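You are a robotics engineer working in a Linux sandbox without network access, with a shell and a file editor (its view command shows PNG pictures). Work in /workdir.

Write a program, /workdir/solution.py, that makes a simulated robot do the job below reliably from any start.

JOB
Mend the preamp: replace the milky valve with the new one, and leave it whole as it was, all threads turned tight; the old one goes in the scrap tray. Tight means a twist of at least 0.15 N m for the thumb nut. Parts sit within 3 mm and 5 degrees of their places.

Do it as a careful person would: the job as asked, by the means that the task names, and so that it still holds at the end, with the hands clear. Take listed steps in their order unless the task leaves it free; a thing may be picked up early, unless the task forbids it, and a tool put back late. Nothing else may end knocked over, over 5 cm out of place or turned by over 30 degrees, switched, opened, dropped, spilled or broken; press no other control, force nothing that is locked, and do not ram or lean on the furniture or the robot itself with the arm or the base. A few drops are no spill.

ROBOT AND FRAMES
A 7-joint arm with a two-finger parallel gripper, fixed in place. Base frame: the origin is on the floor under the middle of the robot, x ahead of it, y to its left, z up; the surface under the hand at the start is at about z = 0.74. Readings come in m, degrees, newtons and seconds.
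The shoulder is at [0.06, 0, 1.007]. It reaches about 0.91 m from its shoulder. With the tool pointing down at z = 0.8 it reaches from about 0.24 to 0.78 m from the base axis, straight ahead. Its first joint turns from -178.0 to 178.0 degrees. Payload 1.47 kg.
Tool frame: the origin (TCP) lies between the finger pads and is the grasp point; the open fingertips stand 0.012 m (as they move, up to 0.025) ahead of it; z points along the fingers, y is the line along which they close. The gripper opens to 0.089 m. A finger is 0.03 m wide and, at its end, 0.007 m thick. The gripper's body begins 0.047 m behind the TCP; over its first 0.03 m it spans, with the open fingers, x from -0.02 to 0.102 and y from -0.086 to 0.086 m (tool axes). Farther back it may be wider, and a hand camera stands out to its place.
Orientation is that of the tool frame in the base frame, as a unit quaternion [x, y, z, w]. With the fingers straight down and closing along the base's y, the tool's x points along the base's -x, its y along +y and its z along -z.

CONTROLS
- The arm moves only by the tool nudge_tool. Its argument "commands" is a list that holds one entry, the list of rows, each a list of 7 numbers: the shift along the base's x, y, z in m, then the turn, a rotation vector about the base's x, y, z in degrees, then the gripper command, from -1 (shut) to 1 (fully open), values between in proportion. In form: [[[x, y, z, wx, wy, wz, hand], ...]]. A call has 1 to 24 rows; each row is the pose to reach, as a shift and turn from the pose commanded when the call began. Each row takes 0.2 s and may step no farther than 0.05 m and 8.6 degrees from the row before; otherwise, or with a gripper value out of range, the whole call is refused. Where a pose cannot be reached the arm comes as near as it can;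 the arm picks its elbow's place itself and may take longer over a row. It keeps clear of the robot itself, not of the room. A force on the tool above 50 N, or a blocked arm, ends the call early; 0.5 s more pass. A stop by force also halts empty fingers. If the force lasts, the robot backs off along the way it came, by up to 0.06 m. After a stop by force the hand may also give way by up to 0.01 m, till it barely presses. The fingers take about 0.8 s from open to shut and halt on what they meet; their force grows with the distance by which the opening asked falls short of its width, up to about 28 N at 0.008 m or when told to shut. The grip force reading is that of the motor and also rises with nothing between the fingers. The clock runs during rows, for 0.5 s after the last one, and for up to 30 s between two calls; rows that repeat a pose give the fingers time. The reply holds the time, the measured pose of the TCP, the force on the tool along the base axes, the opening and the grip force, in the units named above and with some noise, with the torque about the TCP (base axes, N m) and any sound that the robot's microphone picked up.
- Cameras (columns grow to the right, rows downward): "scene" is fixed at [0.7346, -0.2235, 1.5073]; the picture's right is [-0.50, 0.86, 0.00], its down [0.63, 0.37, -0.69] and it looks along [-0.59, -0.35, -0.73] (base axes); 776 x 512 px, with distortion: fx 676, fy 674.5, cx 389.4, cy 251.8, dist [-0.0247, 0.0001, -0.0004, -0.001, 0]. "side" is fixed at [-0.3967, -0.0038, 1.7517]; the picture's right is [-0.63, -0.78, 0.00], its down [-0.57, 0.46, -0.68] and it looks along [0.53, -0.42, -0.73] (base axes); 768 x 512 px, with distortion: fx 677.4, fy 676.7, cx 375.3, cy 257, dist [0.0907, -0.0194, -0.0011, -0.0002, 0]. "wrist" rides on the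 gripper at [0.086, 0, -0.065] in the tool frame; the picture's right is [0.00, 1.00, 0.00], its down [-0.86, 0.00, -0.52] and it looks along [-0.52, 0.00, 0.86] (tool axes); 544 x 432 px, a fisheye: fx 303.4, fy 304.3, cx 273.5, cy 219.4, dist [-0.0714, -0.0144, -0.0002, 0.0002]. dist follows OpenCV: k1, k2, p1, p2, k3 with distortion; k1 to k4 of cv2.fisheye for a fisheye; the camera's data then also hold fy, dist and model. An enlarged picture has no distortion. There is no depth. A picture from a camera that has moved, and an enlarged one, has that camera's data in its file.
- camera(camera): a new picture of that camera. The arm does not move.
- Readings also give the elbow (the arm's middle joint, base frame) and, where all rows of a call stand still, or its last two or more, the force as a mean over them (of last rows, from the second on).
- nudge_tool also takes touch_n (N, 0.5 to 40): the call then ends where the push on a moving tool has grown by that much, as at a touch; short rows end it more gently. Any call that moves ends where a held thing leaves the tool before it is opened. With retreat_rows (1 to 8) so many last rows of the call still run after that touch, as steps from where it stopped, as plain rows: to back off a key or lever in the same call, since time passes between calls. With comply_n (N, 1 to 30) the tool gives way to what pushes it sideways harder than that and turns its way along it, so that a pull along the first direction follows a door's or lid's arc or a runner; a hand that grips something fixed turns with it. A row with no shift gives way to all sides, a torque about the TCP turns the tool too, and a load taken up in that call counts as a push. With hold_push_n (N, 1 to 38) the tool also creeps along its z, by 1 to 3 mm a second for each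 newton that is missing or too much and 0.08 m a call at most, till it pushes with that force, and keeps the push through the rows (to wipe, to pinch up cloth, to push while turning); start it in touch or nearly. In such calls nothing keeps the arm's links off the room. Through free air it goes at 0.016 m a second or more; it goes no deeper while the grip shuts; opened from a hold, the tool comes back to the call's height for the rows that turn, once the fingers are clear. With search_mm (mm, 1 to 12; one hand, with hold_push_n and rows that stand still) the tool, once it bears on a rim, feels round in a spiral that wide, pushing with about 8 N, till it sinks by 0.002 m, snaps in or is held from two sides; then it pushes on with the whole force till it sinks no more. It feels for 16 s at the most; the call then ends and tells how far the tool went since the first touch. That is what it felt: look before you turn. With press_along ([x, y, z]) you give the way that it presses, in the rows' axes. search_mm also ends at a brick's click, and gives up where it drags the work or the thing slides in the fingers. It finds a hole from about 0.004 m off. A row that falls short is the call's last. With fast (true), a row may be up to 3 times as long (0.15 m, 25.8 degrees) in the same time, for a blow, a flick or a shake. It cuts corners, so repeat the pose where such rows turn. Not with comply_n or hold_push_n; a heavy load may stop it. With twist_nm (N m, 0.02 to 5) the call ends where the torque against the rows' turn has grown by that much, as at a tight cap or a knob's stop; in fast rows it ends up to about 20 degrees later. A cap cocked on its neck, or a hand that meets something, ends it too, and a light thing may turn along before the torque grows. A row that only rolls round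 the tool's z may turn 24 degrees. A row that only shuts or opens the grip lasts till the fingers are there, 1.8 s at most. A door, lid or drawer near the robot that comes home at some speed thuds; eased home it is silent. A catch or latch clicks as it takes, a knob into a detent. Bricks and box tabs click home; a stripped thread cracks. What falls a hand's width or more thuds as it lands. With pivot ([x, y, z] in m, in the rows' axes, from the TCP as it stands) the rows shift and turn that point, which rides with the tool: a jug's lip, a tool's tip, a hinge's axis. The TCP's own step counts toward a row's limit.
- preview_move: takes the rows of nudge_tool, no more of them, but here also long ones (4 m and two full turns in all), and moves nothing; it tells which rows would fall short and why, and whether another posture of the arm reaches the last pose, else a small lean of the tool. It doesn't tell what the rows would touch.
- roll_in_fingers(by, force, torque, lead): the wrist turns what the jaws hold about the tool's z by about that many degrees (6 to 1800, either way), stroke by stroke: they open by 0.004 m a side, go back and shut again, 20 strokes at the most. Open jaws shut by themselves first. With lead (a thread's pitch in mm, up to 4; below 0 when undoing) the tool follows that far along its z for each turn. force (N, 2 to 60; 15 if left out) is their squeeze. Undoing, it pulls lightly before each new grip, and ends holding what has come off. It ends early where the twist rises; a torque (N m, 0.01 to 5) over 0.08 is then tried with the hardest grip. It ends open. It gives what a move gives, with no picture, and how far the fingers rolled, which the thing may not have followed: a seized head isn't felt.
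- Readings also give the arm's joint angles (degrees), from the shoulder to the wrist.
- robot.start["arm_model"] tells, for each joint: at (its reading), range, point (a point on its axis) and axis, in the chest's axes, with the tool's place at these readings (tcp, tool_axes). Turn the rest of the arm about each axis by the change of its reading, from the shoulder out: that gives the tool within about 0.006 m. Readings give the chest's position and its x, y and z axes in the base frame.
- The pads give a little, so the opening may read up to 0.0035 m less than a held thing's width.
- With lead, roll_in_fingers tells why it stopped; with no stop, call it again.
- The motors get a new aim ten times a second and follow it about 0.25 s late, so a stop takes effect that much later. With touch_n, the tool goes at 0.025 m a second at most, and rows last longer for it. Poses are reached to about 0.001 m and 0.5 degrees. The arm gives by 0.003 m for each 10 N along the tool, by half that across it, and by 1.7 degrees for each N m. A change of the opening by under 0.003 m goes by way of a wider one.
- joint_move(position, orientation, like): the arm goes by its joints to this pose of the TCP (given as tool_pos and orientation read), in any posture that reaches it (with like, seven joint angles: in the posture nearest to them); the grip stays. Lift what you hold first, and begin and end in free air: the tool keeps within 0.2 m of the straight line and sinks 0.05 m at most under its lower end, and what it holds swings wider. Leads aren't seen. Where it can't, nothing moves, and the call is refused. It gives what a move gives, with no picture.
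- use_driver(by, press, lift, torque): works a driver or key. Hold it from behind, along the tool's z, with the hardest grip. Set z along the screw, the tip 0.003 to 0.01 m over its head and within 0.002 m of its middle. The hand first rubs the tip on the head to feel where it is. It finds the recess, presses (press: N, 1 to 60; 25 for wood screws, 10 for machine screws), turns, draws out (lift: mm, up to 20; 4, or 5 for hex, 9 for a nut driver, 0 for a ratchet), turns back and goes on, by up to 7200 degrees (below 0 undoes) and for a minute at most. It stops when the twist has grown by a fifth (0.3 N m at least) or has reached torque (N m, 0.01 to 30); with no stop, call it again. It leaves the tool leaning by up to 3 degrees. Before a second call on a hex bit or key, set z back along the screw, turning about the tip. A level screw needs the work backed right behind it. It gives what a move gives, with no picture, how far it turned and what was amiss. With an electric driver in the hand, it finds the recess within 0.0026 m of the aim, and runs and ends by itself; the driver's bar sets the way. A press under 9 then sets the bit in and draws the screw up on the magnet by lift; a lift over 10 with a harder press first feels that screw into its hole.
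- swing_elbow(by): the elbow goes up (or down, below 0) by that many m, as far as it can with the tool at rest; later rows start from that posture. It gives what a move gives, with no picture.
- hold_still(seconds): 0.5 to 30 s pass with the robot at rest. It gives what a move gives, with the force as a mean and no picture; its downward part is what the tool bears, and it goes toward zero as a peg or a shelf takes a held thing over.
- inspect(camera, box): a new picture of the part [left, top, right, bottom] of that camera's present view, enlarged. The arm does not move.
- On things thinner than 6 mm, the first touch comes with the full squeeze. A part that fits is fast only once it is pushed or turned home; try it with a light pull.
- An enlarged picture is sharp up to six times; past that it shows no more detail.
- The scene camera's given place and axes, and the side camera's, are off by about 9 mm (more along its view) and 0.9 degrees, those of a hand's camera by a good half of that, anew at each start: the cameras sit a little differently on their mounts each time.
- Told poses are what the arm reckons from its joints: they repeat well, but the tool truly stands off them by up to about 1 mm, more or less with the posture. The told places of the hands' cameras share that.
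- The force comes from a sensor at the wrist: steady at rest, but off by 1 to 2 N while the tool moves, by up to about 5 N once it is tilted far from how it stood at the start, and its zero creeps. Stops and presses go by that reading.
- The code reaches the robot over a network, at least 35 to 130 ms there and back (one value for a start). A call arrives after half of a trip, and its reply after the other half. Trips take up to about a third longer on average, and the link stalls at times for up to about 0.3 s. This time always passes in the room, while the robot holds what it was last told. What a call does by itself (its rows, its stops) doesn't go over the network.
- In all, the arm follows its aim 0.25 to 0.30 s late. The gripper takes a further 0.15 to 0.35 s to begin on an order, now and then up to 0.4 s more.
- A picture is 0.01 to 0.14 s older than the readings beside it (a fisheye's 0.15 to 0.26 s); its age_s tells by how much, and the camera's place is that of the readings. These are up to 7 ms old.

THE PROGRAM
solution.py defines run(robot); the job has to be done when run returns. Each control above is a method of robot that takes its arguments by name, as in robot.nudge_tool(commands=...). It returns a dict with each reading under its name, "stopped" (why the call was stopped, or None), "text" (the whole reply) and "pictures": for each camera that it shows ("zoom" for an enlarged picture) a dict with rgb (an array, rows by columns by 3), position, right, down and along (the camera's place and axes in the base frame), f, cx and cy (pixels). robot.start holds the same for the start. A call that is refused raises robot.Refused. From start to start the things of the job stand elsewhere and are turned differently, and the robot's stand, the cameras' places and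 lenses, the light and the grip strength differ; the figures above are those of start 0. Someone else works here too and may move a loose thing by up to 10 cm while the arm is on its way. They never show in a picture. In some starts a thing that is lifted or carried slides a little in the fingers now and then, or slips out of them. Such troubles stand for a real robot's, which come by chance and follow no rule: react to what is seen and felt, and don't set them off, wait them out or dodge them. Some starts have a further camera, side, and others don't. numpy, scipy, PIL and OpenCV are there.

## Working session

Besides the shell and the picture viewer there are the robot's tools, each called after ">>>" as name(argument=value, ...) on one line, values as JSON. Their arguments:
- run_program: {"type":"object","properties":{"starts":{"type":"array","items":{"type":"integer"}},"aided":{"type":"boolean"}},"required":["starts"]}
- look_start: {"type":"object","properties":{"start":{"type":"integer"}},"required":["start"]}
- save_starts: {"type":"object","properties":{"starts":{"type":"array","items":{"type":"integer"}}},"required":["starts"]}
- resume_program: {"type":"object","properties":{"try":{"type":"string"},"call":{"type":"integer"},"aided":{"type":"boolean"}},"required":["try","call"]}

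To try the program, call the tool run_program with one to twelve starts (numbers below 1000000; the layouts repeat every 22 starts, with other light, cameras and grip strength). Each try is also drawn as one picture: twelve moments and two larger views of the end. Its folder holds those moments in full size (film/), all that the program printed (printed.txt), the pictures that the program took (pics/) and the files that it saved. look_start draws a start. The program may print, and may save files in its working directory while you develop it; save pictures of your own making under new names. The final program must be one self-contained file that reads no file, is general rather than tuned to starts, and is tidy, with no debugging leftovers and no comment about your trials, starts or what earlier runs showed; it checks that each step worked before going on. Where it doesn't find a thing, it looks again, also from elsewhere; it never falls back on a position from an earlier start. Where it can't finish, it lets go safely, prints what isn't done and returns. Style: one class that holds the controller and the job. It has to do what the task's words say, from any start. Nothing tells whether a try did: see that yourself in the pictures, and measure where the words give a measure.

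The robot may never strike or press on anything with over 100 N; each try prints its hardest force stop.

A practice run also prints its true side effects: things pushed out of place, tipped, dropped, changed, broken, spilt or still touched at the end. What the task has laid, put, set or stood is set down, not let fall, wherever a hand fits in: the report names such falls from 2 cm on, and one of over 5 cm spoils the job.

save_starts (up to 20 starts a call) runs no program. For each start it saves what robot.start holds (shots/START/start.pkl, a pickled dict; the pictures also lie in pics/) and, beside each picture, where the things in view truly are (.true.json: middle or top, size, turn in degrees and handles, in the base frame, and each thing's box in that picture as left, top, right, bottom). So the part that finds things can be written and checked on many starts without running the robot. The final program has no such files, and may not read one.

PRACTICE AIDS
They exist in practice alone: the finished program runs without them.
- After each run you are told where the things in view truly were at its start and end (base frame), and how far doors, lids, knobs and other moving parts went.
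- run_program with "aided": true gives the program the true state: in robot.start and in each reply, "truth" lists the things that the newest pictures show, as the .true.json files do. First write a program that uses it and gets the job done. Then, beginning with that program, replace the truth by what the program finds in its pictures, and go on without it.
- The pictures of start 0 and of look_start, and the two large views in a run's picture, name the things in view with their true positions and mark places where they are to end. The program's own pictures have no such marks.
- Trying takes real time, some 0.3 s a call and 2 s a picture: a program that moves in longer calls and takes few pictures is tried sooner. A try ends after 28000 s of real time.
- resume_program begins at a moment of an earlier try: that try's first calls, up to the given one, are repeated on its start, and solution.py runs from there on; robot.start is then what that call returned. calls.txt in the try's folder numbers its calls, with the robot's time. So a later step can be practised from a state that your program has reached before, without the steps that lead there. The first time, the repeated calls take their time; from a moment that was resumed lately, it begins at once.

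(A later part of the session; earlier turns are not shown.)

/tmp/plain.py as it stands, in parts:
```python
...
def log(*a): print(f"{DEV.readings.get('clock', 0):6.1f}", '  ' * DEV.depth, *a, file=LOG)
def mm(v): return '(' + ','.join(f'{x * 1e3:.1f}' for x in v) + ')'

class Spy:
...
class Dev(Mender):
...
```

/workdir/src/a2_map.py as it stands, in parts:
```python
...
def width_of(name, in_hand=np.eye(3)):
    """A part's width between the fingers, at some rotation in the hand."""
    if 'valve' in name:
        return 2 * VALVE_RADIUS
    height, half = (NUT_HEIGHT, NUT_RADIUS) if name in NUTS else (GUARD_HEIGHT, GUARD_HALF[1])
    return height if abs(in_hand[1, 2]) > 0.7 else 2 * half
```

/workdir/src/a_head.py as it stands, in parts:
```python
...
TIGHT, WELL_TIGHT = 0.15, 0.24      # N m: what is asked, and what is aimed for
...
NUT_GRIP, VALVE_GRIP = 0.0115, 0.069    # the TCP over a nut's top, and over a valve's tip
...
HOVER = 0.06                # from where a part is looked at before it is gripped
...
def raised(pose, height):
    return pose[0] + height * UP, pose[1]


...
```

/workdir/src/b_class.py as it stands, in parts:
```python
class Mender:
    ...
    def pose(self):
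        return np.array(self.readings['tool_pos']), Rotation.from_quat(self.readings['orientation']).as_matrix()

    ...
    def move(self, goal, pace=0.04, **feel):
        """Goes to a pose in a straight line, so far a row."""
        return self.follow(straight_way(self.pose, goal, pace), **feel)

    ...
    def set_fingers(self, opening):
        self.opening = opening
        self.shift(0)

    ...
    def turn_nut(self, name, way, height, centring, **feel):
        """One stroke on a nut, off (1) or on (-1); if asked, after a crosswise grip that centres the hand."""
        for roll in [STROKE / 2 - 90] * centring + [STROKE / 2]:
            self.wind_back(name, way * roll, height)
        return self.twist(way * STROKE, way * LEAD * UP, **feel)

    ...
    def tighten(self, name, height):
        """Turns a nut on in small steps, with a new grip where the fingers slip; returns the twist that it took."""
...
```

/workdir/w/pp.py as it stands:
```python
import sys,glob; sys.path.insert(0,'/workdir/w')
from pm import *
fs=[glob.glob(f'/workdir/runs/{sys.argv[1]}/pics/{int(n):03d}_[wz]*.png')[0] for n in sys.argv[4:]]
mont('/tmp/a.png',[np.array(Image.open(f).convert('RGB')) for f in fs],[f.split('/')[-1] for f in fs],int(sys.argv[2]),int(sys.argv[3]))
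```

View /tmp/b.png

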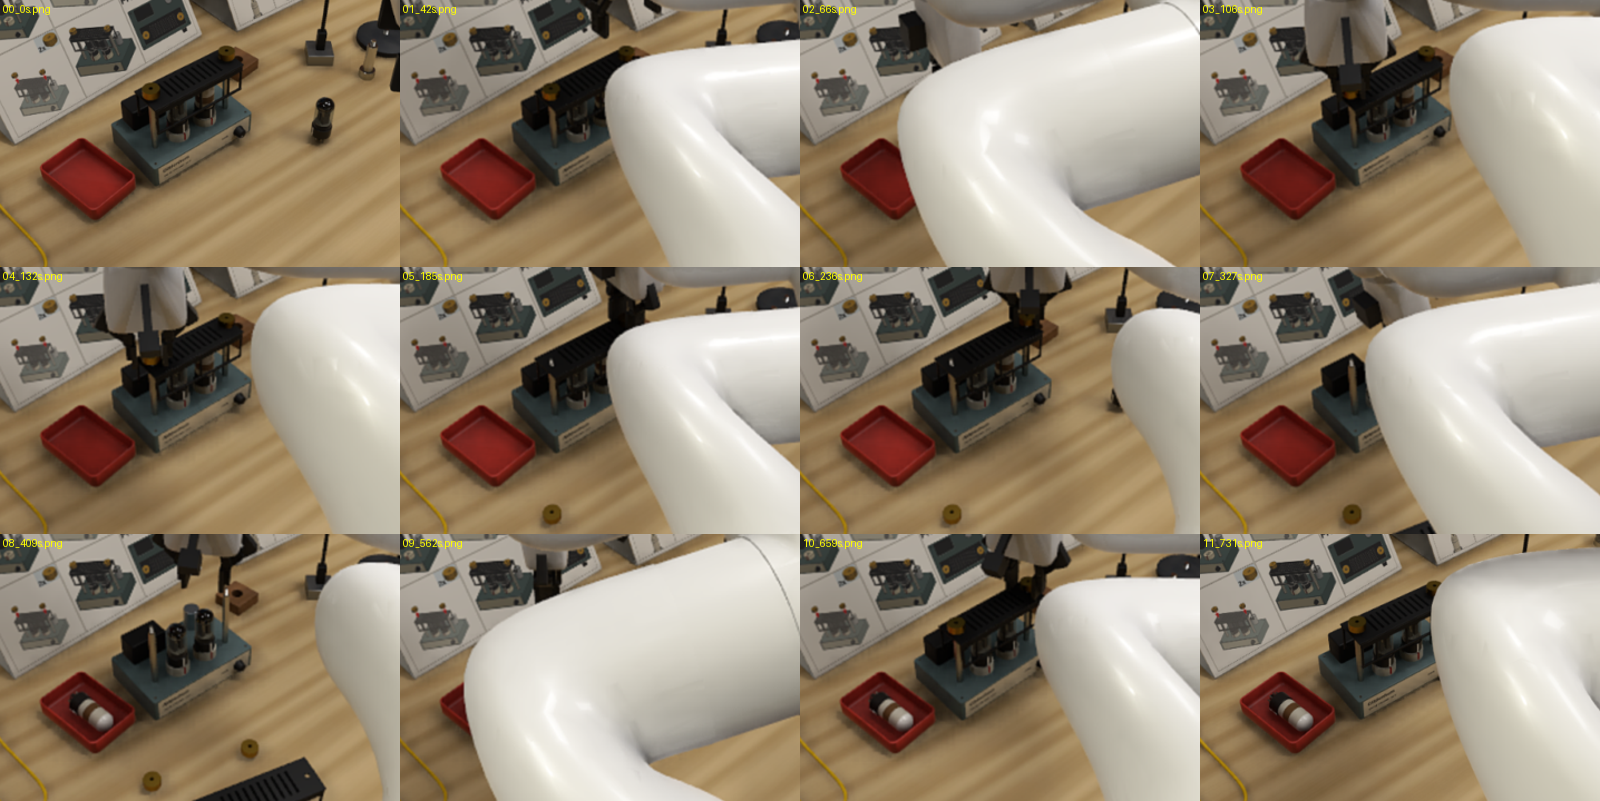

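```bash
cd /workdir && sed -n '30,150p;500,530p;616,684p;845,950p' src/b_class.py; sed -n '287,426p' runs/053_start281/calls.txt | awk '{printf "%s:%s(%s) ",$1,substr($4,1,3),$2}'; cat mk.sh; ls src
```

```text
        self.in_hand = None
        self.sounds = []

    # Moving

    @property
    def pose(self):
        return np.array(self.readings['tool_pos']), Rotation.from_quat(self.readings['orientation']).as_matrix()

    @property
    def roll(self):
        return self.readings['joint angles'][6]

    @property
    def push(self):
        """The upward force on the tool."""
        return self.readings.get('mean force', self.readings['ft_force'])[2]

    @property
    def yaw(self):
        """The bearing of the preamp's x."""
        return bearing(self.preamp[1][:, 0])

    def nudge(self, rows, **feel):
        """Runs rows of (shift, turn), notices a part that is lost, and tells whether something stopped them."""
        hand = np.clip(2 * self.opening / FULL_OPENING - 1, -1, 1)
        commands = [[[float(value) for value in (*shift, *spin, hand)] for shift, spin in rows]]
        self.readings = self.robot.nudge_tool(commands=commands, **feel)
        self.sounds += [self.readings['heard']] if 'heard' in self.readings else []
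        if self.held and self.readings['opening'] < width_of(self.held, self.in_hand[1]) - 0.008:
            name = self.release()
            raise RuntimeError(f'the {name} slipped out of the fingers')
        return bool(self.readings['stopped'])

    def shift(self, rise, count=1, rest=0, **feel):
        """Goes straight up or down from the pose that was last commanded."""
        rows = [(rise * UP * min(1, step / count), 0 * UP) for step in range(1, count + rest + 1)]
        return self.nudge(rows, **feel)

    def follow(self, poses, **feel):
        poses = poses + poses[-1:]
        for first in range(0, len(poses), 20):
            position, rotation = self.pose
            rows = [(pose[0] - position, Rotation.from_matrix(pose[1] @ rotation.T).as_rotvec(degrees=True))
                    for pose in poses[first:first + 20]]
            if self.nudge(rows, **feel):
                require(feel, 'the arm met something')
                return True
        require(feel or np.linalg.norm(self.pose[0] - poses[-1][0]) < 0.01, 'the arm fell short')
        return False

    def move(self, goal, pace=0.04, **feel):
        """Goes to a pose in a straight line, so far a row."""
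        return self.follow(straight_way(self.pose, goal, pace), **feel)

    def arc_to(self, goal):
        """Poses on the floor along an arc about the shoulder, turning the way that the last joint allows."""
        ends = []
        for (position, rotation), roll in ((self.pose, self.roll), (goal, roll_for(goal))):
            azimuth = bearing(position - SHOULDER)
            local = turn('z', -azimuth) @ rotation @ FINGERS_DOWN
            level = leaning(local, 0)
            heading = 180 - roll + wrap(bearing(level[:, 0]) - 180 + roll)
            tilt = Rotation.from_matrix(local @ level.T).as_rotvec(degrees=True)
            ends.append(np.array([azimuth, np.hypot(*(position - SHOULDER)[:2]), heading, *tilt]))
        change, most = ends[1] - ends[0], np.abs(ends).max(0)
        length = np.hypot(np.radians(change[0]) * most[1], change[1])
        tilting = np.linalg.norm(change[3:]) + abs(np.radians(change[0])) * np.linalg.norm(most[3:])
        count = int(max(length / 0.04, (abs(change[0] + change[2]) + tilting) / 7.5)) + 2
        return [(SHOULDER * [1, 1, 0] + radius * turn('z', azimuth)[:, 0],
                 turn('z', azimuth) @ Rotation.from_rotvec(tilt, degrees=True).as_matrix() @ tool_down(heading))
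                for azimuth, radius, heading, *tilt in np.linspace(*ends, count)]

    def travel(self, goal):
        """Goes up as far as the way needs, across, and down to a pose. What it carries stays low where it can."""
        if abs(self.readings['joint angles'][2]) > 55 and not self.held:
            self.rise()
        way = self.arc_to(goal)
        points = hand_points(max(self.opening, self.readings['opening']))
        if self.held:
            points = np.vstack([points, moved(self.in_hand, part_points(self.held, 0.012))])
        floor = BENCH + (0.02 if np.linalg.norm(way[-1][0] - way[0][0]) < 0.04 else 0.035 if self.held else 0.1)
        levels = [self.clear_level(pose, points, floor) for pose in way]
        levels[0], levels[-1] = max(levels[0], self.pose[0][2]), max(levels[-1], goal[0][2])
        levels = ndimage.maximum_filter1d(levels, 3 if self.held else 2 * len(way))
        path = [within_reach(raised(pose, level)) for pose, level in zip(way, levels)]
        if levels[0] > self.pose[0][2] + 0.002:
            self.move(path[0])
        self.follow([pose for start, end in zip(path, path[1:]) for pose in straight_way(start, end, 0.043)])
        if np.linalg.norm(self.pose[0] - goal[0]) > 0.002:
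            self.move(goal)

    def twist(self, angle, shift=0 * UP, **feel):
        """Rolls the hand about the vertical, with a slight shift on the way."""
        count = int(max(abs(angle) / 23.5, np.linalg.norm(shift) / 0.0018)) + 1
        return self.nudge([(share * shift, share * angle * UP) for share in np.arange(1, count + 1) / count], **feel)

    def draw_up(self, steps, limit):
        """Pulls what is gripped up by some steps; where that takes more than a force, goes back and says so."""
        for count, step in enumerate(steps, 1):
            self.shift(step, 2, rest=2)
            if self.push < -limit:
                self.shift(-sum(steps[:count]), 2)
                return False
        return True

    def set_fingers(self, opening):
        self.opening = opening
        self.shift(0)

    def rise(self):
        """Goes up clear of everything and takes the arm's plain posture, elbow up."""
        position, rotation = self.pose
        self.attempt(self.move, (np.array([*position[:2], max(position[2], CRUISE)]), rotation))
        require(self.pose[0][2] > STUD_TOP + 0.06, 'the arm does not get clear of the bench')
        position, rotation = self.handy(np.array([*self.pose[0][:2], CRUISE]), heading_of(rotation))
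        like = [bearing(position - SHOULDER), 0, 0, 100, 0, 90, roll_for((position, rotation))]
        self.readings = self.robot.joint_move(position=position.tolist(), like=[float(angle) for angle in like],
                                              orientation=Rotation.from_matrix(rotation).as_quat().tolist())

    @staticmethod
        return options[int(np.argmax(scores))]

    # Handling

    def grip(self, name, pose):
        """Shuts the fingers on a part that is in a pose."""
        self.set_fingers(0)
        position, rotation = compose(invert(self.pose), pose)
        require(abs(self.readings['opening'] - width_of(name, rotation)) < 0.005, f'the fingers missed the {name}')
        self.held, self.in_hand = name, (position - middle_of(name, (position, rotation)) * [0, 1, 0], rotation)
        self.fitted.discard(name)
        self.loose.pop(name, None)

    def release(self):
        """Notes that the held part is loose where it is; returns its name."""
        name, self.held = self.held, None
        self.note_loose(name, compose(self.pose, self.in_hand))
        return name

    def let_go(self, gap=0.016):
        """Opens the fingers little by little, so that they flick nothing, and draws them up and away."""
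        name = self.release()
        for step in (-0.0037, -0.0002, 0.0038, gap) if 'valve' in name else (0.003, gap):
            if width_of(name) + step > self.opening + 0.003:
                self.set_fingers(width_of(name) + step)
        self.move(raised(self.pose, HOVER), 0.02)

    def reach_down(self, grasp):
        for _ in range(2):
            self.move(grasp, 0.02, touch_n=5)
            if self.pose[0][2] < grasp[0][2] + 0.002:
        self.note_loose(name, poses[-1])

    def over_seat(self, name, grasp):
        """Goes down round a fitted part with open fingers, after a look that the preamp has not moved."""
        self.opening = width_of(name) + 0.016
        self.travel(raised(grasp, HOVER))
        self.confirm_preamp(self.look())
        self.move(raised(grasp, 0.04))
        self.reach_down(grasp)

    def nut_grasp(self, name, roll):
        position = self.seat(name)[0] + self.felt[name] + NUT_GRIP * UP
        return position, tool_down(180 + bearing(position - SHOULDER) - roll)

    def take_out(self, name, grasp, steps, limit):
        """Grips a fitted part and draws it up out of its seat."""
        self.over_seat(name, grasp)
        self.grip(name, self.seat(name))
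        if not self.draw_up(steps, limit):
            self.let_go()
            self.note_fitted(name)
            raise RuntimeError(f'the {name} is caught')

    def wind_back(self, name, roll, height):
        """Opens the fingers round a nut, turns the wrist back and grips again; returns the idle twist reading.

        The sideways push in the new grip tells where the stud really is.
        """
        self.set_fingers(width_of(name) + 0.01)
        idle = self.readings['moment'][2]
        self.twist(self.roll - roll, np.array([*self.nut_grasp(name, roll)[0][:2], height]) - self.pose[0])
        idle, free = (idle + self.readings['moment'][2]) / 2, self.readings['ft_force']
        self.set_fingers(0)
        require(abs(self.readings['opening'] - width_of(name)) < 0.004, f'the fingers missed the {name}')
        across = unit(self.pose[1][:, 1] * [1, 1, 0])
        self.felt[name] = self.felt[name] + GIVE * (np.subtract(self.readings['ft_force'], free) @ across) * across
        return idle

    def turn_nut(self, name, way, height, centring, **feel):
        """One stroke on a nut, off (1) or on (-1); if asked, after a crosswise grip that centres the hand."""
        for roll in [STROKE / 2 - 90] * centring + [STROKE / 2]:
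            self.wind_back(name, way * roll, height)
        return self.twist(way * STROKE, way * LEAD * UP, **feel)

    def seat_held(self, target, force, miss):
        """Brings the held part down on its seat; where it stops by more than miss too high, feels for the way in."""
        gap = self.lower(target, force)
        if gap > miss:
            self.nudge([(0 * UP, 0 * UP)] * 2, hold_push_n=force, search_mm=4)
            gap = self.gap_to(target)
        return gap

    # The job

    def take_off_nut(self, name):
        self.over_seat(name, self.nut_grasp(name, 80))
        for stroke in range(12):
            self.turn_nut(name, 1, self.seat(name)[0][2] + NUT_GRIP + min(stroke, 6) * LEAD, stroke < 2)
            if stroke >= 4 and self.draw_up((0.003, 0.003, 0.004), 3.5):
                self.grip(name, (self.pose[0] - NUT_GRIP * UP, np.eye(3)))
                self.park()
                return
        raise RuntimeError(f'the {name} does not come off')

    def in_the_way(self, name):
        """Whether a loose part lies on the guard, or higher than the chassis while the guard is off."""
        height = middle_of(name, self.loose[name])[2] if self.loose.get(name) else BENCH
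        return height > (GUARD_TOP if 'guard' in self.fitted else CHASSIS_TOP)

        self.done.add(name)

    def start_nut(self, name):
        """Takes a nut and puts it on the end of its stud."""
        self.face(self.seat(name)[0], heading_of(self.pose[1]), 0.1)
        self.confirm_preamp(self.look())
        self.pick_upright(name)
        position = self.seat(name)[0] + self.felt[name] + 0.006 * UP
        tool = self.nut_grasp(name, -100)[1]
        self.travel(self.tool_for((position + 0.025 * UP, tool @ self.in_hand[1])))
        self.check_hand()
        target = position, tool @ self.in_hand[1]
        self.move(self.tool_for(raised(target, 0.009)))
        require(self.seat_held(target, 5, 0.0007) < 0.0007, f'the {name} does not go on its stud')
        self.note_fitted(self.release())

    def refit_nut(self, name):
        if name in self.fitted:
            self.over_seat(name, raised(self.nut_grasp(name, -140), 0.003))
        else:
            self.start_nut(name)
        height = self.pose[0][2]
        for stroke in range(14):
            stopped = self.turn_nut(name, -1, height, stroke in (1, 2), twist_nm=0.1)
            height = max(min(height, self.pose[0][2]), self.seat(name)[0][2] + NUT_GRIP)
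            if stopped and self.tighten(name, height) >= TIGHT + 0.04:
                break
        else:
            raise RuntimeError(f'the {name} does not get tight')
        self.set_fingers(width_of(name) + 0.014)
        self.move(raised(self.pose, HOVER), 0.02)
        self.done.add(name)

    def tighten(self, name, height):
        """Turns a nut on in small steps, with a new grip where the fingers slip; returns the twist that it took."""
        most = 0.0
        for _ in range(3):
            idle, twists = self.wind_back(name, min(self.roll - 7, 80), height), [0.0]
            while len(twists) < 15 and max(twists) - 0.08 < twists[-1] < WELL_TIGHT:
                self.twist(-4)
                twists.append(self.readings['moment'][2] - idle)
            most = max(most, *twists)
            if not 0.08 < most < WELL_TIGHT:
                break
        return most

    def stand_clear(self):
        """Sets down what is in the hand and goes up out of the way."""
        if self.held:
            if self.draw_up((0.004, 0.005, 0.006), 10):
                self.move(raised(self.pose, HOVER), 0.015)
                self.park()
            else:
                self.let_go()
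        if self.opening == 0:
            self.set_fingers(self.readings['opening'] + 0.012)
        self.rise()

    def recover(self):
        """Gets back to an empty hand and a fresh map."""
        self.stand_clear()
        self.set_fingers(FULL_OPENING)
        if not self.chart:
            self.find_preamp()
        self.survey()

    def steps_left(self):
        """What remains of the job, in order: its words, its method and that method's arguments."""
        mended = 'new valve' in self.done
        steps = [(not self.chart, 'find the preamp', self.recover),
                 *[(self.in_the_way(name), f'clear the loose {name} away', self.put_aside, name)
                   for name in (*NUTS, 'guard')],
                 *[(nut in self.fitted and not mended, f'take off the {nut}', self.take_off_nut, nut) for nut in NUTS],
                 ('guard' in self.fitted and not mended, 'take off the guard', self.take_off_guard),
                 ('new valve' not in self.seats, 'find the milky valve', self.find_milky_valve),
                 ('old valve' not in self.done, 'put the milky valve in the scrap tray', self.scrap_old_valve),
                 (not mended, 'fit the new valve', self.fit_new_valve),
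                 ('guard' not in self.done, 'refit the guard', self.refit_guard),
                 *[(nut not in self.done, f'refit and tighten the {nut}', self.refit_nut, nut) for nut in NUTS]]
        return [step[1:] for step in steps if step[0]]

    def attempt(self, step, *arguments):
        """Runs a step and tells whether it worked."""
        try:
            step(*arguments)
        except (RuntimeError, self.robot.Refused) as setback:
            print(f'Setback: {setback}.')
            return False
        return True

    def run(self):
        setbacks, worked = 0, True
        while self.steps_left() and setbacks < MOST_SETBACKS:
            worked = self.attempt(*self.steps_left()[0][1:]) if worked else self.attempt(self.recover)
            setbacks += not worked
        if not self.attempt(self.stand_clear):
            self.attempt(self.stand_clear)
        left = [step[0] for step in self.steps_left()]
        print(f'Not done: {"; ".join(left)}.' if left else 'The preamp is mended.')


def run(robot):
    Mender(robot).run()
287:ins(474.4) 288:nud(475.4) 289:nud(477.7) 290:nud(478.9) 291:nud(480.1) 292:nud(481.2) 293:nud(486.2) 294:nud(488.6) 295:nud(491.2) 296:nud(492.6) 297:nud(493.9) 298:nud(495.5) 299:nud(496.9) 300:nud(500.6) 301:nud(501.8) 302:nud(504.4) 303:nud(505.8) 304:nud(506.9) 305:nud(508.5) 306:nud(509.6) 307:nud(513.4) 308:nud(514.6) 309:nud(518.0) 310:nud(519.1) 311:nud(523.4) 312:nud(524.6) 313:nud(527.9) 314:nud(529.3) 315:nud(533.9) 316:nud(535.0) 317:nud(538.4) 318:nud(539.8) 319:nud(543.9) 320:nud(545.1) 321:nud(548.5) 322:nud(549.6) 323:nud(552.5) 324:nud(553.7) 325:nud(554.5) 326:nud(555.8) 327:nud(556.6) 328:nud(557.4) 329:nud(558.1) 330:nud(558.9) 331:nud(559.7) 332:nud(560.9) 333:nud(562.2) 334:nud(563.5) 335:nud(565.1) 336:cam(565.1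) 337:nud(568.1) 338:nud(569.9) 339:cam(569.9) 340:nud(572.5) 341:nud(573.4) 342:cam(573.5) 343:nud(575.9) 344:nud(577.8) 345:nud(579.2) 346:nud(580.7) 347:nud(585.3) 348:nud(587.4) 349:ins(587.5) 350:nud(588.5) 351:nud(590.7) 352:nud(592.1) 353:nud(597.0) 354:nud(598.2) 355:nud(599.3) 356:nud(600.5) 357:nud(604.7) 358:nud(606.5) 359:nud(609.0) 360:nud(610.2) 361:nud(611.8) 362:nud(613.4) 363:nud(614.5) 364:nud(618.3) 365:nud(620.1) 366:nud(622.7) 367:nud(624.1) 368:nud(625.7) 369:nud(627.3) 370:nud(628.6) 371:nud(632.0) 372:nud(633.8) 373:nud(637.1) 374:nud(638.5) 375:nud(642.7) 376:nud(644.3) 377:nud(647.6) 378:nud(648.8) 379:nud(653.4) 380:nud(655.5) 381:nud(659.0) 382:nud(660.1) 383:nud(664.7) 384:nud(666.3) 385:nud(669.8) 386:nud(671.0) 387:nud(675.6) 388:nud(677.2) 389:nud(680.6) 390:nud(681.8) 391:nud(687.6) 392:nud(689.2) 393:nud(692.6) 394:nud(693.9) 395:nud(695.5) 396:nud(697.2) 397:nud(698.3) 398:nud(699.5) 399:nud(700.3) 400:nud(701.0) 401:nud(701.8) 402:nud(702.6) 403:nud(703.3) 404:nud(704.1) 405:nud(704.9) 406:nud(705.6) 407:nud(706.4) 408:nud(707.2) 409:nud(707.9) 410:nud(708.7) 411:nud(709.5) 412:nud(710.2) 413:nud(711.8) 414:nud(713.8) 415:nud(715.2) 416:nud(718.8) 417:nud(720.0) 418:nud(721.2) 419:nud(722.3) 420:nud(723.1) 421:nud(723.9) 422:nud(724.7) 423:nud(726.1) 424:nud(727.7) 425:nud(729.6) 426:joi(731.1) #!/bin/bash
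cd /workdir; cat src/a_head.py src/a2_map.py src/b_class.py > solution.py
for f in "$@"; do cat src/$f.py >> solution.py; done
python -m py_compile solution.py && (python -m pyflakes solution.py 2>/dev/null | head; wc -l solution.py)
a2_map.py
a_head.py
b_class.py
x_guard.py
x_hand.py
x_nut.py
x_off.py
x_right.py
x_tight.py
y_drop.py
z_dev.py
```

```bash
cd /workdir && cat src/z_dev.py; cat src/x_tight.py; grep -n "^GIVE\|^LEAD\|^STROKE\|^TIGHT\|^WELL_TIGHT\|^NUT_GRIP" src/a_head.py
```

```text
# ---------------------------------------------------------------- development only
import pickle, time, traceback, functools
np.set_printoptions(suppress=True, linewidth=250, precision=4)
LOG = open('log.txt', 'w', buffering=1)
TRUE_NAME = {'old valve': 'milky valve', 'good valve': 'valve', 'guard': 'valve guard', 'tray': 'scrap tray', 'left nut': 'thumb nut', 'right nut': 'thumb nut'}
CENTRE = {'guard': -0.0245, 'left nut': -0.008, 'right nut': -0.008, 'tray': 0.014}
DEV = None
def log(*a): print(f"{DEV.readings.get('clock', 0):6.1f}", '  ' * DEV.depth, *a, file=LOG)
def mm(v): return '(' + ','.join(f'{x * 1e3:.1f}' for x in v) + ')'

class Spy:
    def __init__(s, robot): s.r = robot; s.start = robot.start; s.Refused = robot.Refused; s.truth = robot.start.get('truth', []); s.n = 0
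    def __getattr__(s, name):
        def call(**kw):
            o = getattr(s.r, name)(**kw); s.n += 1
            if 'truth' in o: s.truth = o['truth']
            extra = [l for l in o['text'].split('\n') if l and not l.startswith(('clock', 'tool_pos', 'orient', 'ft_f', 'mean f', 'moment', 'opening', 'grip_f', 'joint', 'elbow', 'chest'))]
            if name not in ('camera', 'inspect') and (extra or o['stopped']): log('!', s.n, {k: v for k, v in kw.items() if k.endswith(('_n', '_nm', '_mm'))}, 'z', o['tool_pos'][2], 'F', o['ft_force'], ' | '.join(extra)[:260])
            return o
        return call

class Dev(Mender):
    depth = 0; shots = 0
    def err(s, name, pose):
        if pose is None: return 'None'
        c = moved(pose, CENTRE.get(name, 0.0425) * UP); loc = moved(invert(s.preamp), c)
        ts = [t for t in s.robot.truth if t['name'] == TRUE_NAME.get(name, name) and 'centre' in t]
        o = f'at {mm(loc)} lean {lean(pose[1]):.1f}'
        if ts:
            t = min(ts, key=lambda t: np.linalg.norm(c - t['centre']))
            o += f" err {mm(c - t['centre'])} tilt {t['tilt']} yaw {wrap(bearing(pose[1][:, 0]) + 90 * ('valve' in name) - t['yaw']):.0f}"
        return o
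    def look(s, *a, **k):
        v = Mender.look(s, *a, **k); s.shots += 1; v['n'] = s.shots
        if SAVE: pickle.dump(({k: x for k, x in v.items() if k in ('rgb', 'position', 'axes', 'f', 'fy', 'cx', 'cy', 'dist', 'model', 'bench')} | {'hidden': np.isnan(v['wood'])}, {k: x for k, x in s.readings.items() if k != 'pictures'}, s.robot.truth, s.preamp), open(f'v{s.shots:03d}.pkl', 'wb'))
        return v
    def make_chart(s, views):
        Mender.make_chart(s, views)
        for n, p in s.loose.items(): log('chart', n, s.err(n, p))
        log('preamp', s.err('guard', s.seat('guard')), 'mount', mm(s.mount[0]))
        im = cv2.applyColorMap(np.clip((s.chart[1] - BENCH) / 0.29 * 255, 0, 255).astype(np.uint8), cv2.COLORMAP_TURBO); im[(s.chart[1] == BENCH) & ~s.chart[2]] = 128
        cv2.imwrite(f'map{s.shots:03d}.png', im[::-1])
    def fit_preamp(s, views, *a, **k):
        p, q = Mender.fit_preamp(s, views, *a, **k); log(f"fit_preamp v{views[-1]['n']} q{q:.2f} stray {apart('guard', p, s.preamp) * 1e3:.1f}"); return p, q
    def locate(s, name, *a, **k):
        p = Mender.locate(s, name, *a, **k); log('located', name, s.err(name, p)); return p
    def check_hand(s):
        before = s.in_hand; v = Mender.check_hand(s)
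        log('in hand', s.held, 'change', mm(s.in_hand[0] - before[0]), s.err(s.held, compose(s.pose, s.in_hand))); return v
    def lower(s, target, force):
        g = Mender.lower(s, target, force); log(f'lower gap {g * 1e3:.1f} push {s.push:.1f}'); return g
    def choose_grasp(s, name, pose, *a):
        g = Mender.choose_grasp(s, name, pose, *a)
        log(f'grasp {name} h {wrap(heading_of(g[1]) - bearing(s.preamp[1][:, 0])):.0f} lean {lean(g[1] @ FINGERS_DOWN):.0f} room {s.room_for_hand([g], name)[0] * 1e3:.0f} arm', np.round(arm_posture(*g), 2)); return g
    def choose_way_into(s, *a):
        p = Mender.choose_way_into(s, *a); g = s.swing(p)
        log(f'way lean {lean(p[0][1]):.0f} dome {wrap(bearing(p[0][1][:, 2]) - bearing(s.preamp[1][:, 0])):.0f} h {wrap(heading_of(g[0][1]) - bearing(s.preamp[1][:, 0])):.0f} tilt {tilt_of(g[0]):.0f} room', s.room_for_hand(g[::11], s.held, 'tray'), np.round(arm_posture(*g[0]), 2)); return p
    def let_go(s, *a):
        log('let go at', s.pose[0], 'F', s.readings['ft_force'], 'grip', s.readings['grip_force'], s.readings['opening']); Mender.let_go(s, *a)
    def free_place(s, *a):
        p = Mender.free_place(s, *a); g = s.tool_for(p)
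        log(f'place {s.held} {mm(moved(invert(s.preamp), p[0]))} h {wrap(heading_of(g[1]) - bearing(s.preamp[1][:, 0])):.0f} room {s.room_for_hand([g], s.held)[0] * 1e3:.0f} arm', np.round(arm_posture(*g), 2)); return p
    def twist(s, angle, *a, **k):
        r = Mender.twist(s, angle, *a, **k); s.moments.append(s.readings['moment'][2])
        if a: log(f"twist {angle:.0f} z {s.pose[0][2]:.4f} F {s.readings['ft_force']} push {s.push} M {s.readings['moment'][2]} j {s.readings['joint angles'][2]} {s.roll}")
        return r
    def draw_up(s, steps, limit):
        z = s.pose[0][2]; r = Mender.draw_up(s, steps, limit); log('draw_up', r, f'{(s.pose[0][2] - z) * 1e3:.1f}', s.pushes[-len(steps) - (not r):]); return r
    pushes = []
    def wind_back(s, name, roll, h):
        f = s.felt[name]; r = Mender.wind_back(s, name, roll, h)
        log(f"wind {roll:.0f} F", s.readings['ft_force'], 'off', mm((s.pose[0] - s.seat(name)[0] - f)[:2]), 'felt', mm(s.felt[name][:2]), 'open', s.readings['opening']); return r
    def nudge(s, rows, **k):
        r = Mender.nudge(s, rows, **k); s.pushes.append(s.push); return r
    def tighten(s, name, h):
        s.moments = []; t = Mender.tighten(s, name, h); log(f'tighten {t:.3f} grip', s.readings['grip_force'], s.moments); return t
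    moments = []
    def attempt(s, step, *a, **k):
        @functools.wraps(step)
        def go(*a):
            log('==', step.__name__, *a, 'call', s.robot.n)
            pickle.dump({k: v for k, v in s.__dict__.items() if k not in ('robot', 'fields')}, open(f'state{s.robot.n}.pkl', 'wb'))
            try: step(*a)
            except Exception as e: log('SETBACK', repr(e), [f.name for f in traceback.extract_tb(e.__traceback__)][1:], 'call', s.robot.n, 'view', s.shots); raise
        if step == s.move: return Mender.attempt(s, step, *a, **k)
        return Mender.attempt(s, go, *a, **k) if s.readings['clock'] < LIMIT or step == s.stand_clear else False
_fit_part, _with_stripe = fit_part, with_stripe
def fit_part(views, name, pose, *a):
    p, q = _fit_part(views, name, pose, *a); log(f"fit {name} v{views[-1]['n']} q{q:.2f} moved {mm(p[0] - pose[0])}")
    if SAVE: pickle.dump((name, [v['n'] for v in views], pose, a, p, q), open(f"f{views[-1]['n']:03d}_{name.replace(' ', '')}.pkl", 'wb'))
    return p, q
def with_stripe(views, pose):
    p = _with_stripe(views, pose); log(f"stripe v{views[-1]['n']}", p and f'turn {wrap(bearing(p[1][:, 0]) - bearing(pose[1][:, 0])):.0f} ' + DEV.err('new valve', p)); return p

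_stripe_angle, _stripe_error = stripe_angle, stripe_error
def stripe_angle(view, pose):
    a = _stripe_angle(view, pose); log(f"stripe_angle v{view['n']}", a is not None and f'{a:.1f} ' + DEV.err('new valve', turned(pose, a))); return a
def stripe_error(view, pose):
    a = _stripe_error(view, pose); log(f"stripe_error v{view['n']}", a, DEV.err('new valve', pose)); return a
SAVE, LIMIT = True, 1600
MOST_SETBACKS = 7
def run(robot):
    global DEV
    t = time.time()
    if STATE:
        import base64, zlib
        DEV = Dev.__new__(Dev); DEV.__dict__.update(pickle.loads(zlib.decompress(base64.b64decode(STATE[1])))); DEV.robot = Spy(robot); DEV.fields = {};  DEV.robot.n = STATE[0]
    else: DEV = Dev(Spy(robot))
    try:
        if STATE and RECOVER_FIRST: DEV.attempt(DEV.recover)
        DEV.run()
    except Exception as e: log(traceback.format_exc()); print('CRASH', repr(e), traceback.extract_tb(e.__traceback__)[-1].name)
    print('clock', DEV.readings['clock'], 'real', round(time.time() - t), 'looks', DEV.shots)
STATE = None

import pickle
LOG = open('log.txt', 'w', buffering=1)
def run(robot):
    m = Mender.__new__(Mender); m.robot = robot; m.readings = robot.start; m.opening = 0; m.held = None; m.sounds = []
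    def nut():
        t = robot.camera(camera='scene')['truth']
        c = [x for x in t if x['name'] == 'thumb nut']
        if not c:
            t = robot.camera(camera='wrist')['truth']; c = [x for x in t if x['name'] == 'thumb nut']
        c = min(c, key=lambda x: np.linalg.norm(x['centre'] - m.pose[0]))
        g = [x['yaw'] for x in t if x['name'] == 'valve guard']
        return c['yaw'], c['centre'][2], g
    def note(s):
        first = m.readings['moment'][2]; v = []
        for _ in range(3): m.shift(0); v.append(m.readings['moment'][2])
        print(s, f'hand {heading_of(m.pose[1]):.1f} M {first} {v} F {m.readings["ft_force"]} nut', nut(), file=LOG)
    print(robot.start['text'], file=LOG)
    note('start')
    m.twist(-216); note('pre')
    for k in range(20):
        m.twist(-4); note('step')
    for k in range(3):
        st = m.nudge([(0 * UP, -2.0 * s * UP) for s in range(1, 11)], twist_nm=0.3); print(m.readings['stopped'], file=LOG); note('slow')
    m.set_fingers(0.034); note('open')
    m.twist(60)
    for tq in (0.2, 0.3):
        m.readings = robot.roll_in_fingers(by=90, torque=tq, lead=0.8); print(m.readings['text'], file=LOG); m.opening = m.readings['opening']; note('roll')
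23:GIVE = 0.0002               # of the hand to the side, for each N
48:TIGHT, WELL_TIGHT = 0.15, 0.24      # N m: what is asked, and what is aimed for
51:NUT_GRIP, VALVE_GRIP = 0.0115, 0.069    # the TCP over a nut's top, and over a valve's tip
52:STROKE = 324.0              # of the wrist on a thread
53:LEAD = THREAD_PITCH * STROKE / 360
```

```bash
cd /workdir && ./mk.sh z_dev
```

```text
2033 solution.py
```

>>> run_program(starts=[281])

```text
start 281: the program ran to its end; ended at 690 s after 406 calls; force stops 0; side effects: none; picture: runs/054_start281/film.png
truly, at the start (base frame, m): valve guard middle [0.248, -0.609, 0.859], turned -135.0 degrees; thumb nut middle [0.296, -0.561, 0.892], turned -135.0 degrees; thumb nut middle [0.2, -0.657, 0.892], turned -135.0 degrees; valve middle [0.266, -0.59, 0.828], turned -135.0 degrees; new valve middle [0.045, -0.647, 0.782], turned 118.0 degrees; milky valve middle [0.23, -0.627, 0.828], turned -135.0 degrees; scrap tray top [0.391, -0.516, 0.744], turned -124.0 degrees; preamp gain knob middle [0.173, -0.624, 0.764], turned to -140.0 degrees (shut -140.0, open 140.0)
truly, at the end (base frame, m): valve guard middle [0.247, -0.609, 0.859], turned -136.0 degrees; thumb nut middle [0.296, -0.56, 0.892], turned 33.0 degrees; thumb nut middle [0.199, -0.656, 0.892], turned -131.0 degrees; valve middle [0.266, -0.59, 0.828], turned -136.0 degrees; new valve middle [0.229, -0.626, 0.828], turned -135.0 degrees; milky valve middle [0.388, -0.514, 0.759], turned -116.0 degrees; scrap tray top [0.391, -0.517, 0.744], turned -124.0 degrees; preamp gain knob middle [0.172, -0.622, 0.764], turned to -140.0 degrees (shut -140.0, open 140.0); valve preamp middle [0.264, -0.625, 0.817], turned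 -136.0 degrees; pop shield middle [0.039, -0.859, 0.869], turned -85.0 degrees
truly, parts that move: preamp gain knob turns from -140 (shut) to 140 (open) degrees: -140 at the start, -140 to -140 on the way, -140 at the end; red power switch turns from -14 (shut) to 14 (open) degrees: -14 at the start, -14 to -14 on the way, -14 at the end; desktop synth cutoff knob turns from -140 (shut) to 140 (open) degrees: 75 at the start, 75 to 75 on the way, 75 at the end; desktop synth volume knob turns from -140 (shut) to 140 (open) degrees: -60 at the start, -60 to -60 on the way, -60 at the end
The preamp is mended.
clock 690.4 real 933 looks 51
```

```bash
cd /workdir && sed -n '1,30p;216,224p;349,380p;560,592p' src/b_class.py; grep -n "refit_nut" -A62 runs/054_start281/log.txt | tail -48 | cut -c1-190; python w/pp.py 053_start281 4 400 382 385 388 395
```

```text
class Mender:
    """Holds the robot, what is known of the bench, and the steps of the job."""

    def __init__(self, robot):
        self.robot = robot
        self.readings = robot.start
        self.opening = robot.start['opening']
        self.chance = np.random.default_rng(0)
        self.lens = robot.start['pictures']['wrist']
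        self.lens_in_tool = compose(invert(self.pose), told_pose(self.lens))
        self.mount = np.zeros(3), np.eye(3)     # the hand camera's true pose in its told one
        self.bench_colour = None
        self.preamp = None
        self.chart = None                       # the map's frame, heights and bare bench
        self.first_chart = None
        self.fields = {}
        self.seats = {'guard': (GUARD_TOP * UP, np.eye(3))}
        for side, nut, valve in zip((-1, 1), NUTS, ('good valve', 'old valve')):
            self.seats[nut] = np.array([side * STUD_X, 0, GUARD_TOP + NUT_HEIGHT]), np.eye(3)
            self.seats[valve] = np.array([side * SOCKET_X, 0, CHASSIS_TOP]), turn('z', -90)
        self.felt = {}                          # how far each stud is felt to be from where it is seen
        self.fitted = set(self.seats)
        self.loose = {'tray': None, 'new valve': None}
        self.traces = {}                        # where each loose part was last known for sure to be
        self.done = set()                       # the parts that were checked in their last place
        self.mistakes = []                      # places where a part seemed to be but was not
        self.held = None
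        self.in_hand = None
            view['position'], view['axes'] = compose(view['told'], self.mount)

    def confirm_preamp(self, view):
        """Checks in one view that the preamp has not moved; with the guard off, fewer edges tell."""
        pose, quality = max((self.fit_preamp([view], self.preamp, (reach, 0.7 * reach, 0.002, 0.002, 0.0015))
                             for reach in (0.003, 0.006)), key=lambda fit: fit[1])
        limit = 0.0035 if 'guard' in self.fitted else 0.005
        require(quality > 0.3 and apart('guard', pose, self.preamp) < limit, 'the preamp is not where it was')

        return result[0]

    def check_hand(self):
        """Measures how the held part sits in the fingers; returns the view."""
        name, pose = self.held, compose(self.pose, self.in_hand)
        if name == 'guard':
            view, spread = self.look(at_hand=True), (0.005, 0.0003, 0.003, 0.3, 4, 0.5)
        elif name in NUTS:
            view, spread = self.look(pose[0], 0.025, True), (0.002, 0.0002, 0.0007, 0, 1, 0)
        else:
            view, spread = self.look(moved(pose, 0.025 * UP), 0.04, True), (0.002, 0.001, 0.002, 0.3, 3, 0)
        reaches = (0.012,) * (name == 'guard') + (0.006, 0.003, 0.0015, 0.0008)
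        shape, slides = 'held valve' if 'valve' in name else name, 0.007 * np.arange(7 if name == 'guard' else 1)
        found, quality = max((fit_part([view], shape, raised(pose, -slide), self.pose, spread, reaches)
                              for slide in slides), key=lambda fit: fit[1])
        if quality > 0.35:
            self.in_hand = compose(invert(self.pose), found)
        return view

    # Planning

    def seat(self, name):
        return compose(self.preamp, self.seats[name])

    def note_fitted(self, name):
        del self.loose[name]
        self.fitted.add(name)

    def note_loose(self, name, pose):
        self.fitted.discard(name)
        self.loose[name] = self.traces[name] = pose

        raise RuntimeError(f'the {name} does not keep still')

    def pick_upright(self, name):
        """Takes a loose part from straight above, after righting it if it has fallen over."""
        for _ in range(5):
            self.pick_up(name, functools.partial(suits_righting, name))
            if lean(FINGERS_DOWN @ self.in_hand[1]) < 3:
                return
            self.park()
        raise RuntimeError(f'the {name} cannot be gripped upright')

    def lower(self, target, force):
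        """Lowers the held part toward a pose till it bears; returns how far above the pose that is."""
        goal, gaps = self.tool_for(raised(target, -0.006)), [1.0]
        for _ in range(4):
            stopped = self.move(goal, 0.0015, touch_n=force)
            gaps.append(self.gap_to(target))
            if not stopped:
                self.shift(self.pose[0][2] - goal[0][2])
            if not stopped or gaps[-1] < 0.001 or gaps[-1] > gaps[-2] - 0.0005:
                break
        return gaps[-1]

    def gap_to(self, target):
        return compose(self.pose, self.in_hand)[0][2] - target[0][2]

    def bring_down(self, target):
        """Carries the held part to a resting pose and lets it bear there, gently."""
        self.travel(self.tool_for(raised(target, 0.035)))
        self.check_hand()
        self.move(self.tool_for(raised(target, 0.02)))
        self.move(self.tool_for(raised(target, 0.008)), 0.004, touch_n=3)
        require(self.lower(target, 3) < 0.009, f'the {self.held} met something on its way down')
222- 569.0  ! 335 {'twist_nm': 0.1} z 0.9111 F [-0.9, -0.5, -0.9] stopped in row 2: the torque grew by the amount asked; the commanded pose is now the measured one
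223- 569.9  twist -324 z 0.9111 F [-0.9, -0.5, -0.9] push -0.9 M -0.06 j 8.0 -142.6
224- 572.0  twist 7 z 0.9113 F [-1.2, -0.3, -0.9] push -0.9 M 0.0 j 9.1 -149.4
225- 573.2  wind -150 F [-0.6, -0.8, -0.7] off (-0.1,-0.4) felt (-0.3,0.6) open 0.0244
226- 577.0  tighten 0.295 grip 27.9 [0.0, 0.12, 0.1, 0.2, 0.29]
227: 580.4  == refit_nut right nut call 344
228- 583.3  fit_preamp v48 q0.89 stray 1.2
229- 583.3  fit_preamp v48 q0.88 stray 1.2
230- 583.3  grasp right nut h 15 lean 0 room 56 arm [   0.41    0.     33.32 -139.51]
231- 588.0  fit right nut v49 q1.00 moved (0.5,0.6,-0.1)
232- 588.0  located right nut at (-20.9,-160.2,747.9) lean 0.0
233- 588.0  grasp right nut h 5 lean 0 room 56 arm [   0.41    0.     33.27 -129.44]
234- 591.2  fit right nut v50 q1.00 moved (0.4,0.5,-0.1)
235- 591.2  located right nut at (-21.4,-160.2,747.9) lean 0.0
236- 600.6  fit right nut v51 q1.00 moved (-0.4,-0.5,0.1)
237- 600.6  in hand right nut change (-0.5,0.3,-0.1) at (68.8,0.3,923.0) lean 0.3
238- 601.8  ! 361 {'touch_n': 5} z 0.9159 F [-1.7, 0.4, -0.4] stopped in row 9: the force on the tool changed by as much as was asked; the commanded pose now lies on the row's line, as far a
239- 604.2  lower gap -1.6 push -0.4
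240- 606.6  twist 61 z 0.9156 F [-1.1, 0.2, -0.6] push -0.6 M 0.0 j 7.4 -158.7
241- 608.0  wind -162 F [-2.8, 0.6, 0.3] off (-0.6,0.1) felt (-0.8,0.2) open 0.0237
242- 612.2  twist -324 z 0.9132 F [-2.3, 2.8, -0.3] push -0.3 M 0.01 j -44.6 148.6
243- 615.9  twist 221 z 0.9130 F [-1.0, -0.1, -0.7] push -0.7 M -0.01 j -8.5 -60.9
244- 617.3  wind -72 F [-0.8, 0.8, -0.3] off (-0.2,0.5) felt (-0.8,0.4) open 0.0241
245- 620.0  twist 101 z 0.9131 F [-0.9, 0.0, -0.3] push -0.3 M 0.0 j 8.4 -156.2
246- 621.4  wind -162 F [-2.1, 0.5, 0.2] off (-0.3,-0.0) felt (-1.0,0.4) open 0.0241
247- 625.4  twist -324 z 0.9108 F [-0.2, 3.2, -0.2] push -0.2 M 0.01 j -44.2 150.8
248- 629.2  twist 223 z 0.9118 F [-0.8, -0.3, -0.8] push -0.8 M -0.01 j -7.7 -60.3
249- 630.3  wind -72 F [-0.3, 1.8, 0.2] off (-0.1,0.4) felt (-0.9,0.8) open 0.0244
250- 633.1  twist 102 z 0.9116 F [-0.6, 0.2, -0.3] push -0.3 M -0.01 j 9.3 -156.3
251- 634.4  wind -162 F [-2.4, 0.1, 0.2] off (0.1,1.0) felt (-1.2,0.9) open 0.0237
252- 638.6  twist -324 z 0.9094 F [-3.1, 4.8, -0.2] push -0.2 M 0.01 j -44.2 150.6
253- 644.0  twist 313 z 0.9130 F [-0.6, -0.2, -0.6] push -0.6 M 0.0 j 7.5 -145.5
254- 645.3  wind -162 F [-3.2, 1.5, 0.1] off (-1.1,-1.1) felt (-1.8,1.1) open 0.0248
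255- 649.1  twist -324 z 0.9103 F [-2.0, 4.3, -0.3] push -0.3 M 0.0 j -44.9 161.2
256- 654.0  twist 323 z 0.9134 F [-0.5, -0.3, 0.3] push 0.3 M -0.01 j 7.9 -144.9
257- 655.2  wind -162 F [-2.9, -0.5, -0.2] off (-1.0,-1.6) felt (-2.2,1.2) open 0.0248
258- 659.4  twist -324 z 0.9106 F [-0.8, 3.0, -0.3] push -0.3 M 0.01 j -44.7 162.7
259- 663.9  twist 324 z 0.9111 F [-1.4, -1.0, -0.2] push -0.2 M -0.01 j 8.2 -144.8
260- 665.1  wind -162 F [1.0, -2.1, 0.0] off (0.3,-0.2) felt (-1.7,1.0) open 0.0248
261- 668.7  twist -324 z 0.9091 F [2.6, -1.1, -0.3] push -0.3 M 0.01 j -45.2 162.2
262- 673.2  twist 324 z 0.9119 F [-0.8, -0.5, 0.0] push 0.0 M -0.01 j 8.0 -144.4
263- 674.6  wind -162 F [-2.1, 0.5, -0.2] off (-0.1,-0.1) felt (-2.0,1.2) open 0.0244
264- 674.6  ! 395 {'twist_nm': 0.1} z 0.9091 F [-1.0, 0.1, -0.2] stopped in row 11: the torque grew by the amount asked; the commanded pose is now the measured one
265- 677.4  twist -324 z 0.9091 F [-1.0, 0.1, -0.2] push -0.2 M -0.12 j -30.8 71.5
266- 679.8  twist 7 z 0.9115 F [-1.2, -0.6, -0.1] push -0.1 M -0.01 j -29.6 64.4
267- 681.2  wind 64 F [-0.6, -1.4, 0.2] off (-0.4,-0.0) felt (-1.9,1.0) open 0.0244
268- 684.4  tighten 0.240 grip 28.4 [-0.01, 0.14, 0.17, 0.21, 0.23]
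269- 687.1  == stand_clear call 404
(1600, 400)
```

View /tmp/a.png

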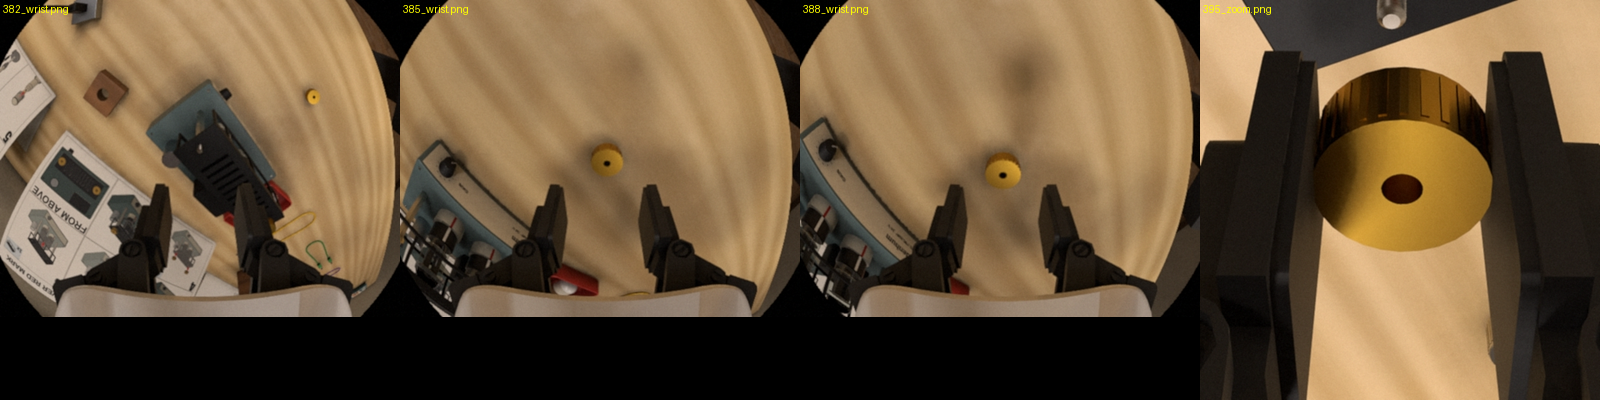

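```bash
cd /workdir && cat > src/x_walk.py <<'E'

def run(robot):
    name = 'right nut'
    m = globals()['DEV'] = Dev.__new__(Dev); m.robot = Spy(robot); m.readings = robot.start; m.opening = width_of(name) + 0.01; m.held = None; m.sounds = []
    m.felt = {name: np.zeros(3)}; m.done = set()
    seat = np.array([*m.pose[0][:2], 0.9]), np.eye(3)
    m.seat = lambda n: seat
    def note(s):
        keep = m.readings
        t = robot.camera(camera='wrist')['truth'] + robot.camera(camera='scene')['truth']
        c = [x for x in t if x['name'] == 'thumb nut']
        c = min(c, key=lambda x: np.linalg.norm(x['centre'] - m.pose[0]))
        g = [(x['centre'], x['yaw']) for x in t if x['name'] == 'valve guard'][:1]
        log('TRUE', s, 'tcp', m.pose[0], 'nut-tcp', mm(c['centre'] - m.pose[0]), 'yaw', c['yaw'], 'guard', g)
    twist = m.twist
    def noted(angle, *a, **k):
        if abs(angle) > 300 and k: note('before')
        r = twist(angle, *a, **k)
        if abs(angle) > 300 and k: note('after')
        return r
    m.twist = noted
    log(robot.start['text']); note('start')
    height = m.pose[0][2]
    for stroke in range(14):
        stopped = m.turn_nut(name, -1, height, stroke in (1, 2), twist_nm=0.1)
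        height = max(min(height, m.pose[0][2]), m.seat(name)[0][2] + NUT_GRIP)
        if stopped and m.tighten(name, height) >= TIGHT + 0.04:
            break
    m.set_fingers(width_of(name) + 0.014)
    m.move(raised(m.pose, HOVER), 0.02)
    note('end')
E
./mk.sh z_dev x_walk; grep -n "^GUARD_TOP\|^NUT_HEIGHT\|NUT_HEIGHT =\|GUARD_TOP" src/a_head.py | head -3; grep -n "^STUD\|THREAD_PITCH" src/a_head.py | head
```

```text
2064 solution.py
33:GUARD_TOP = BENCH + 0.144
430:    guard = (-0.083, -0.029, GUARD_TOP - GUARD_HEIGHT), (0.083, 0.029, GUARD_TOP + NUT_HEIGHT)
34:STUD_TOP = BENCH + 0.154
35:STUD_X, SOCKET_X = 0.068, 0.026
39:NUT_RADIUS, NUT_HEIGHT, THREAD_PITCH = 0.0121, 0.016, 0.0008
53:LEAD = THREAD_PITCH * STROKE / 360
```

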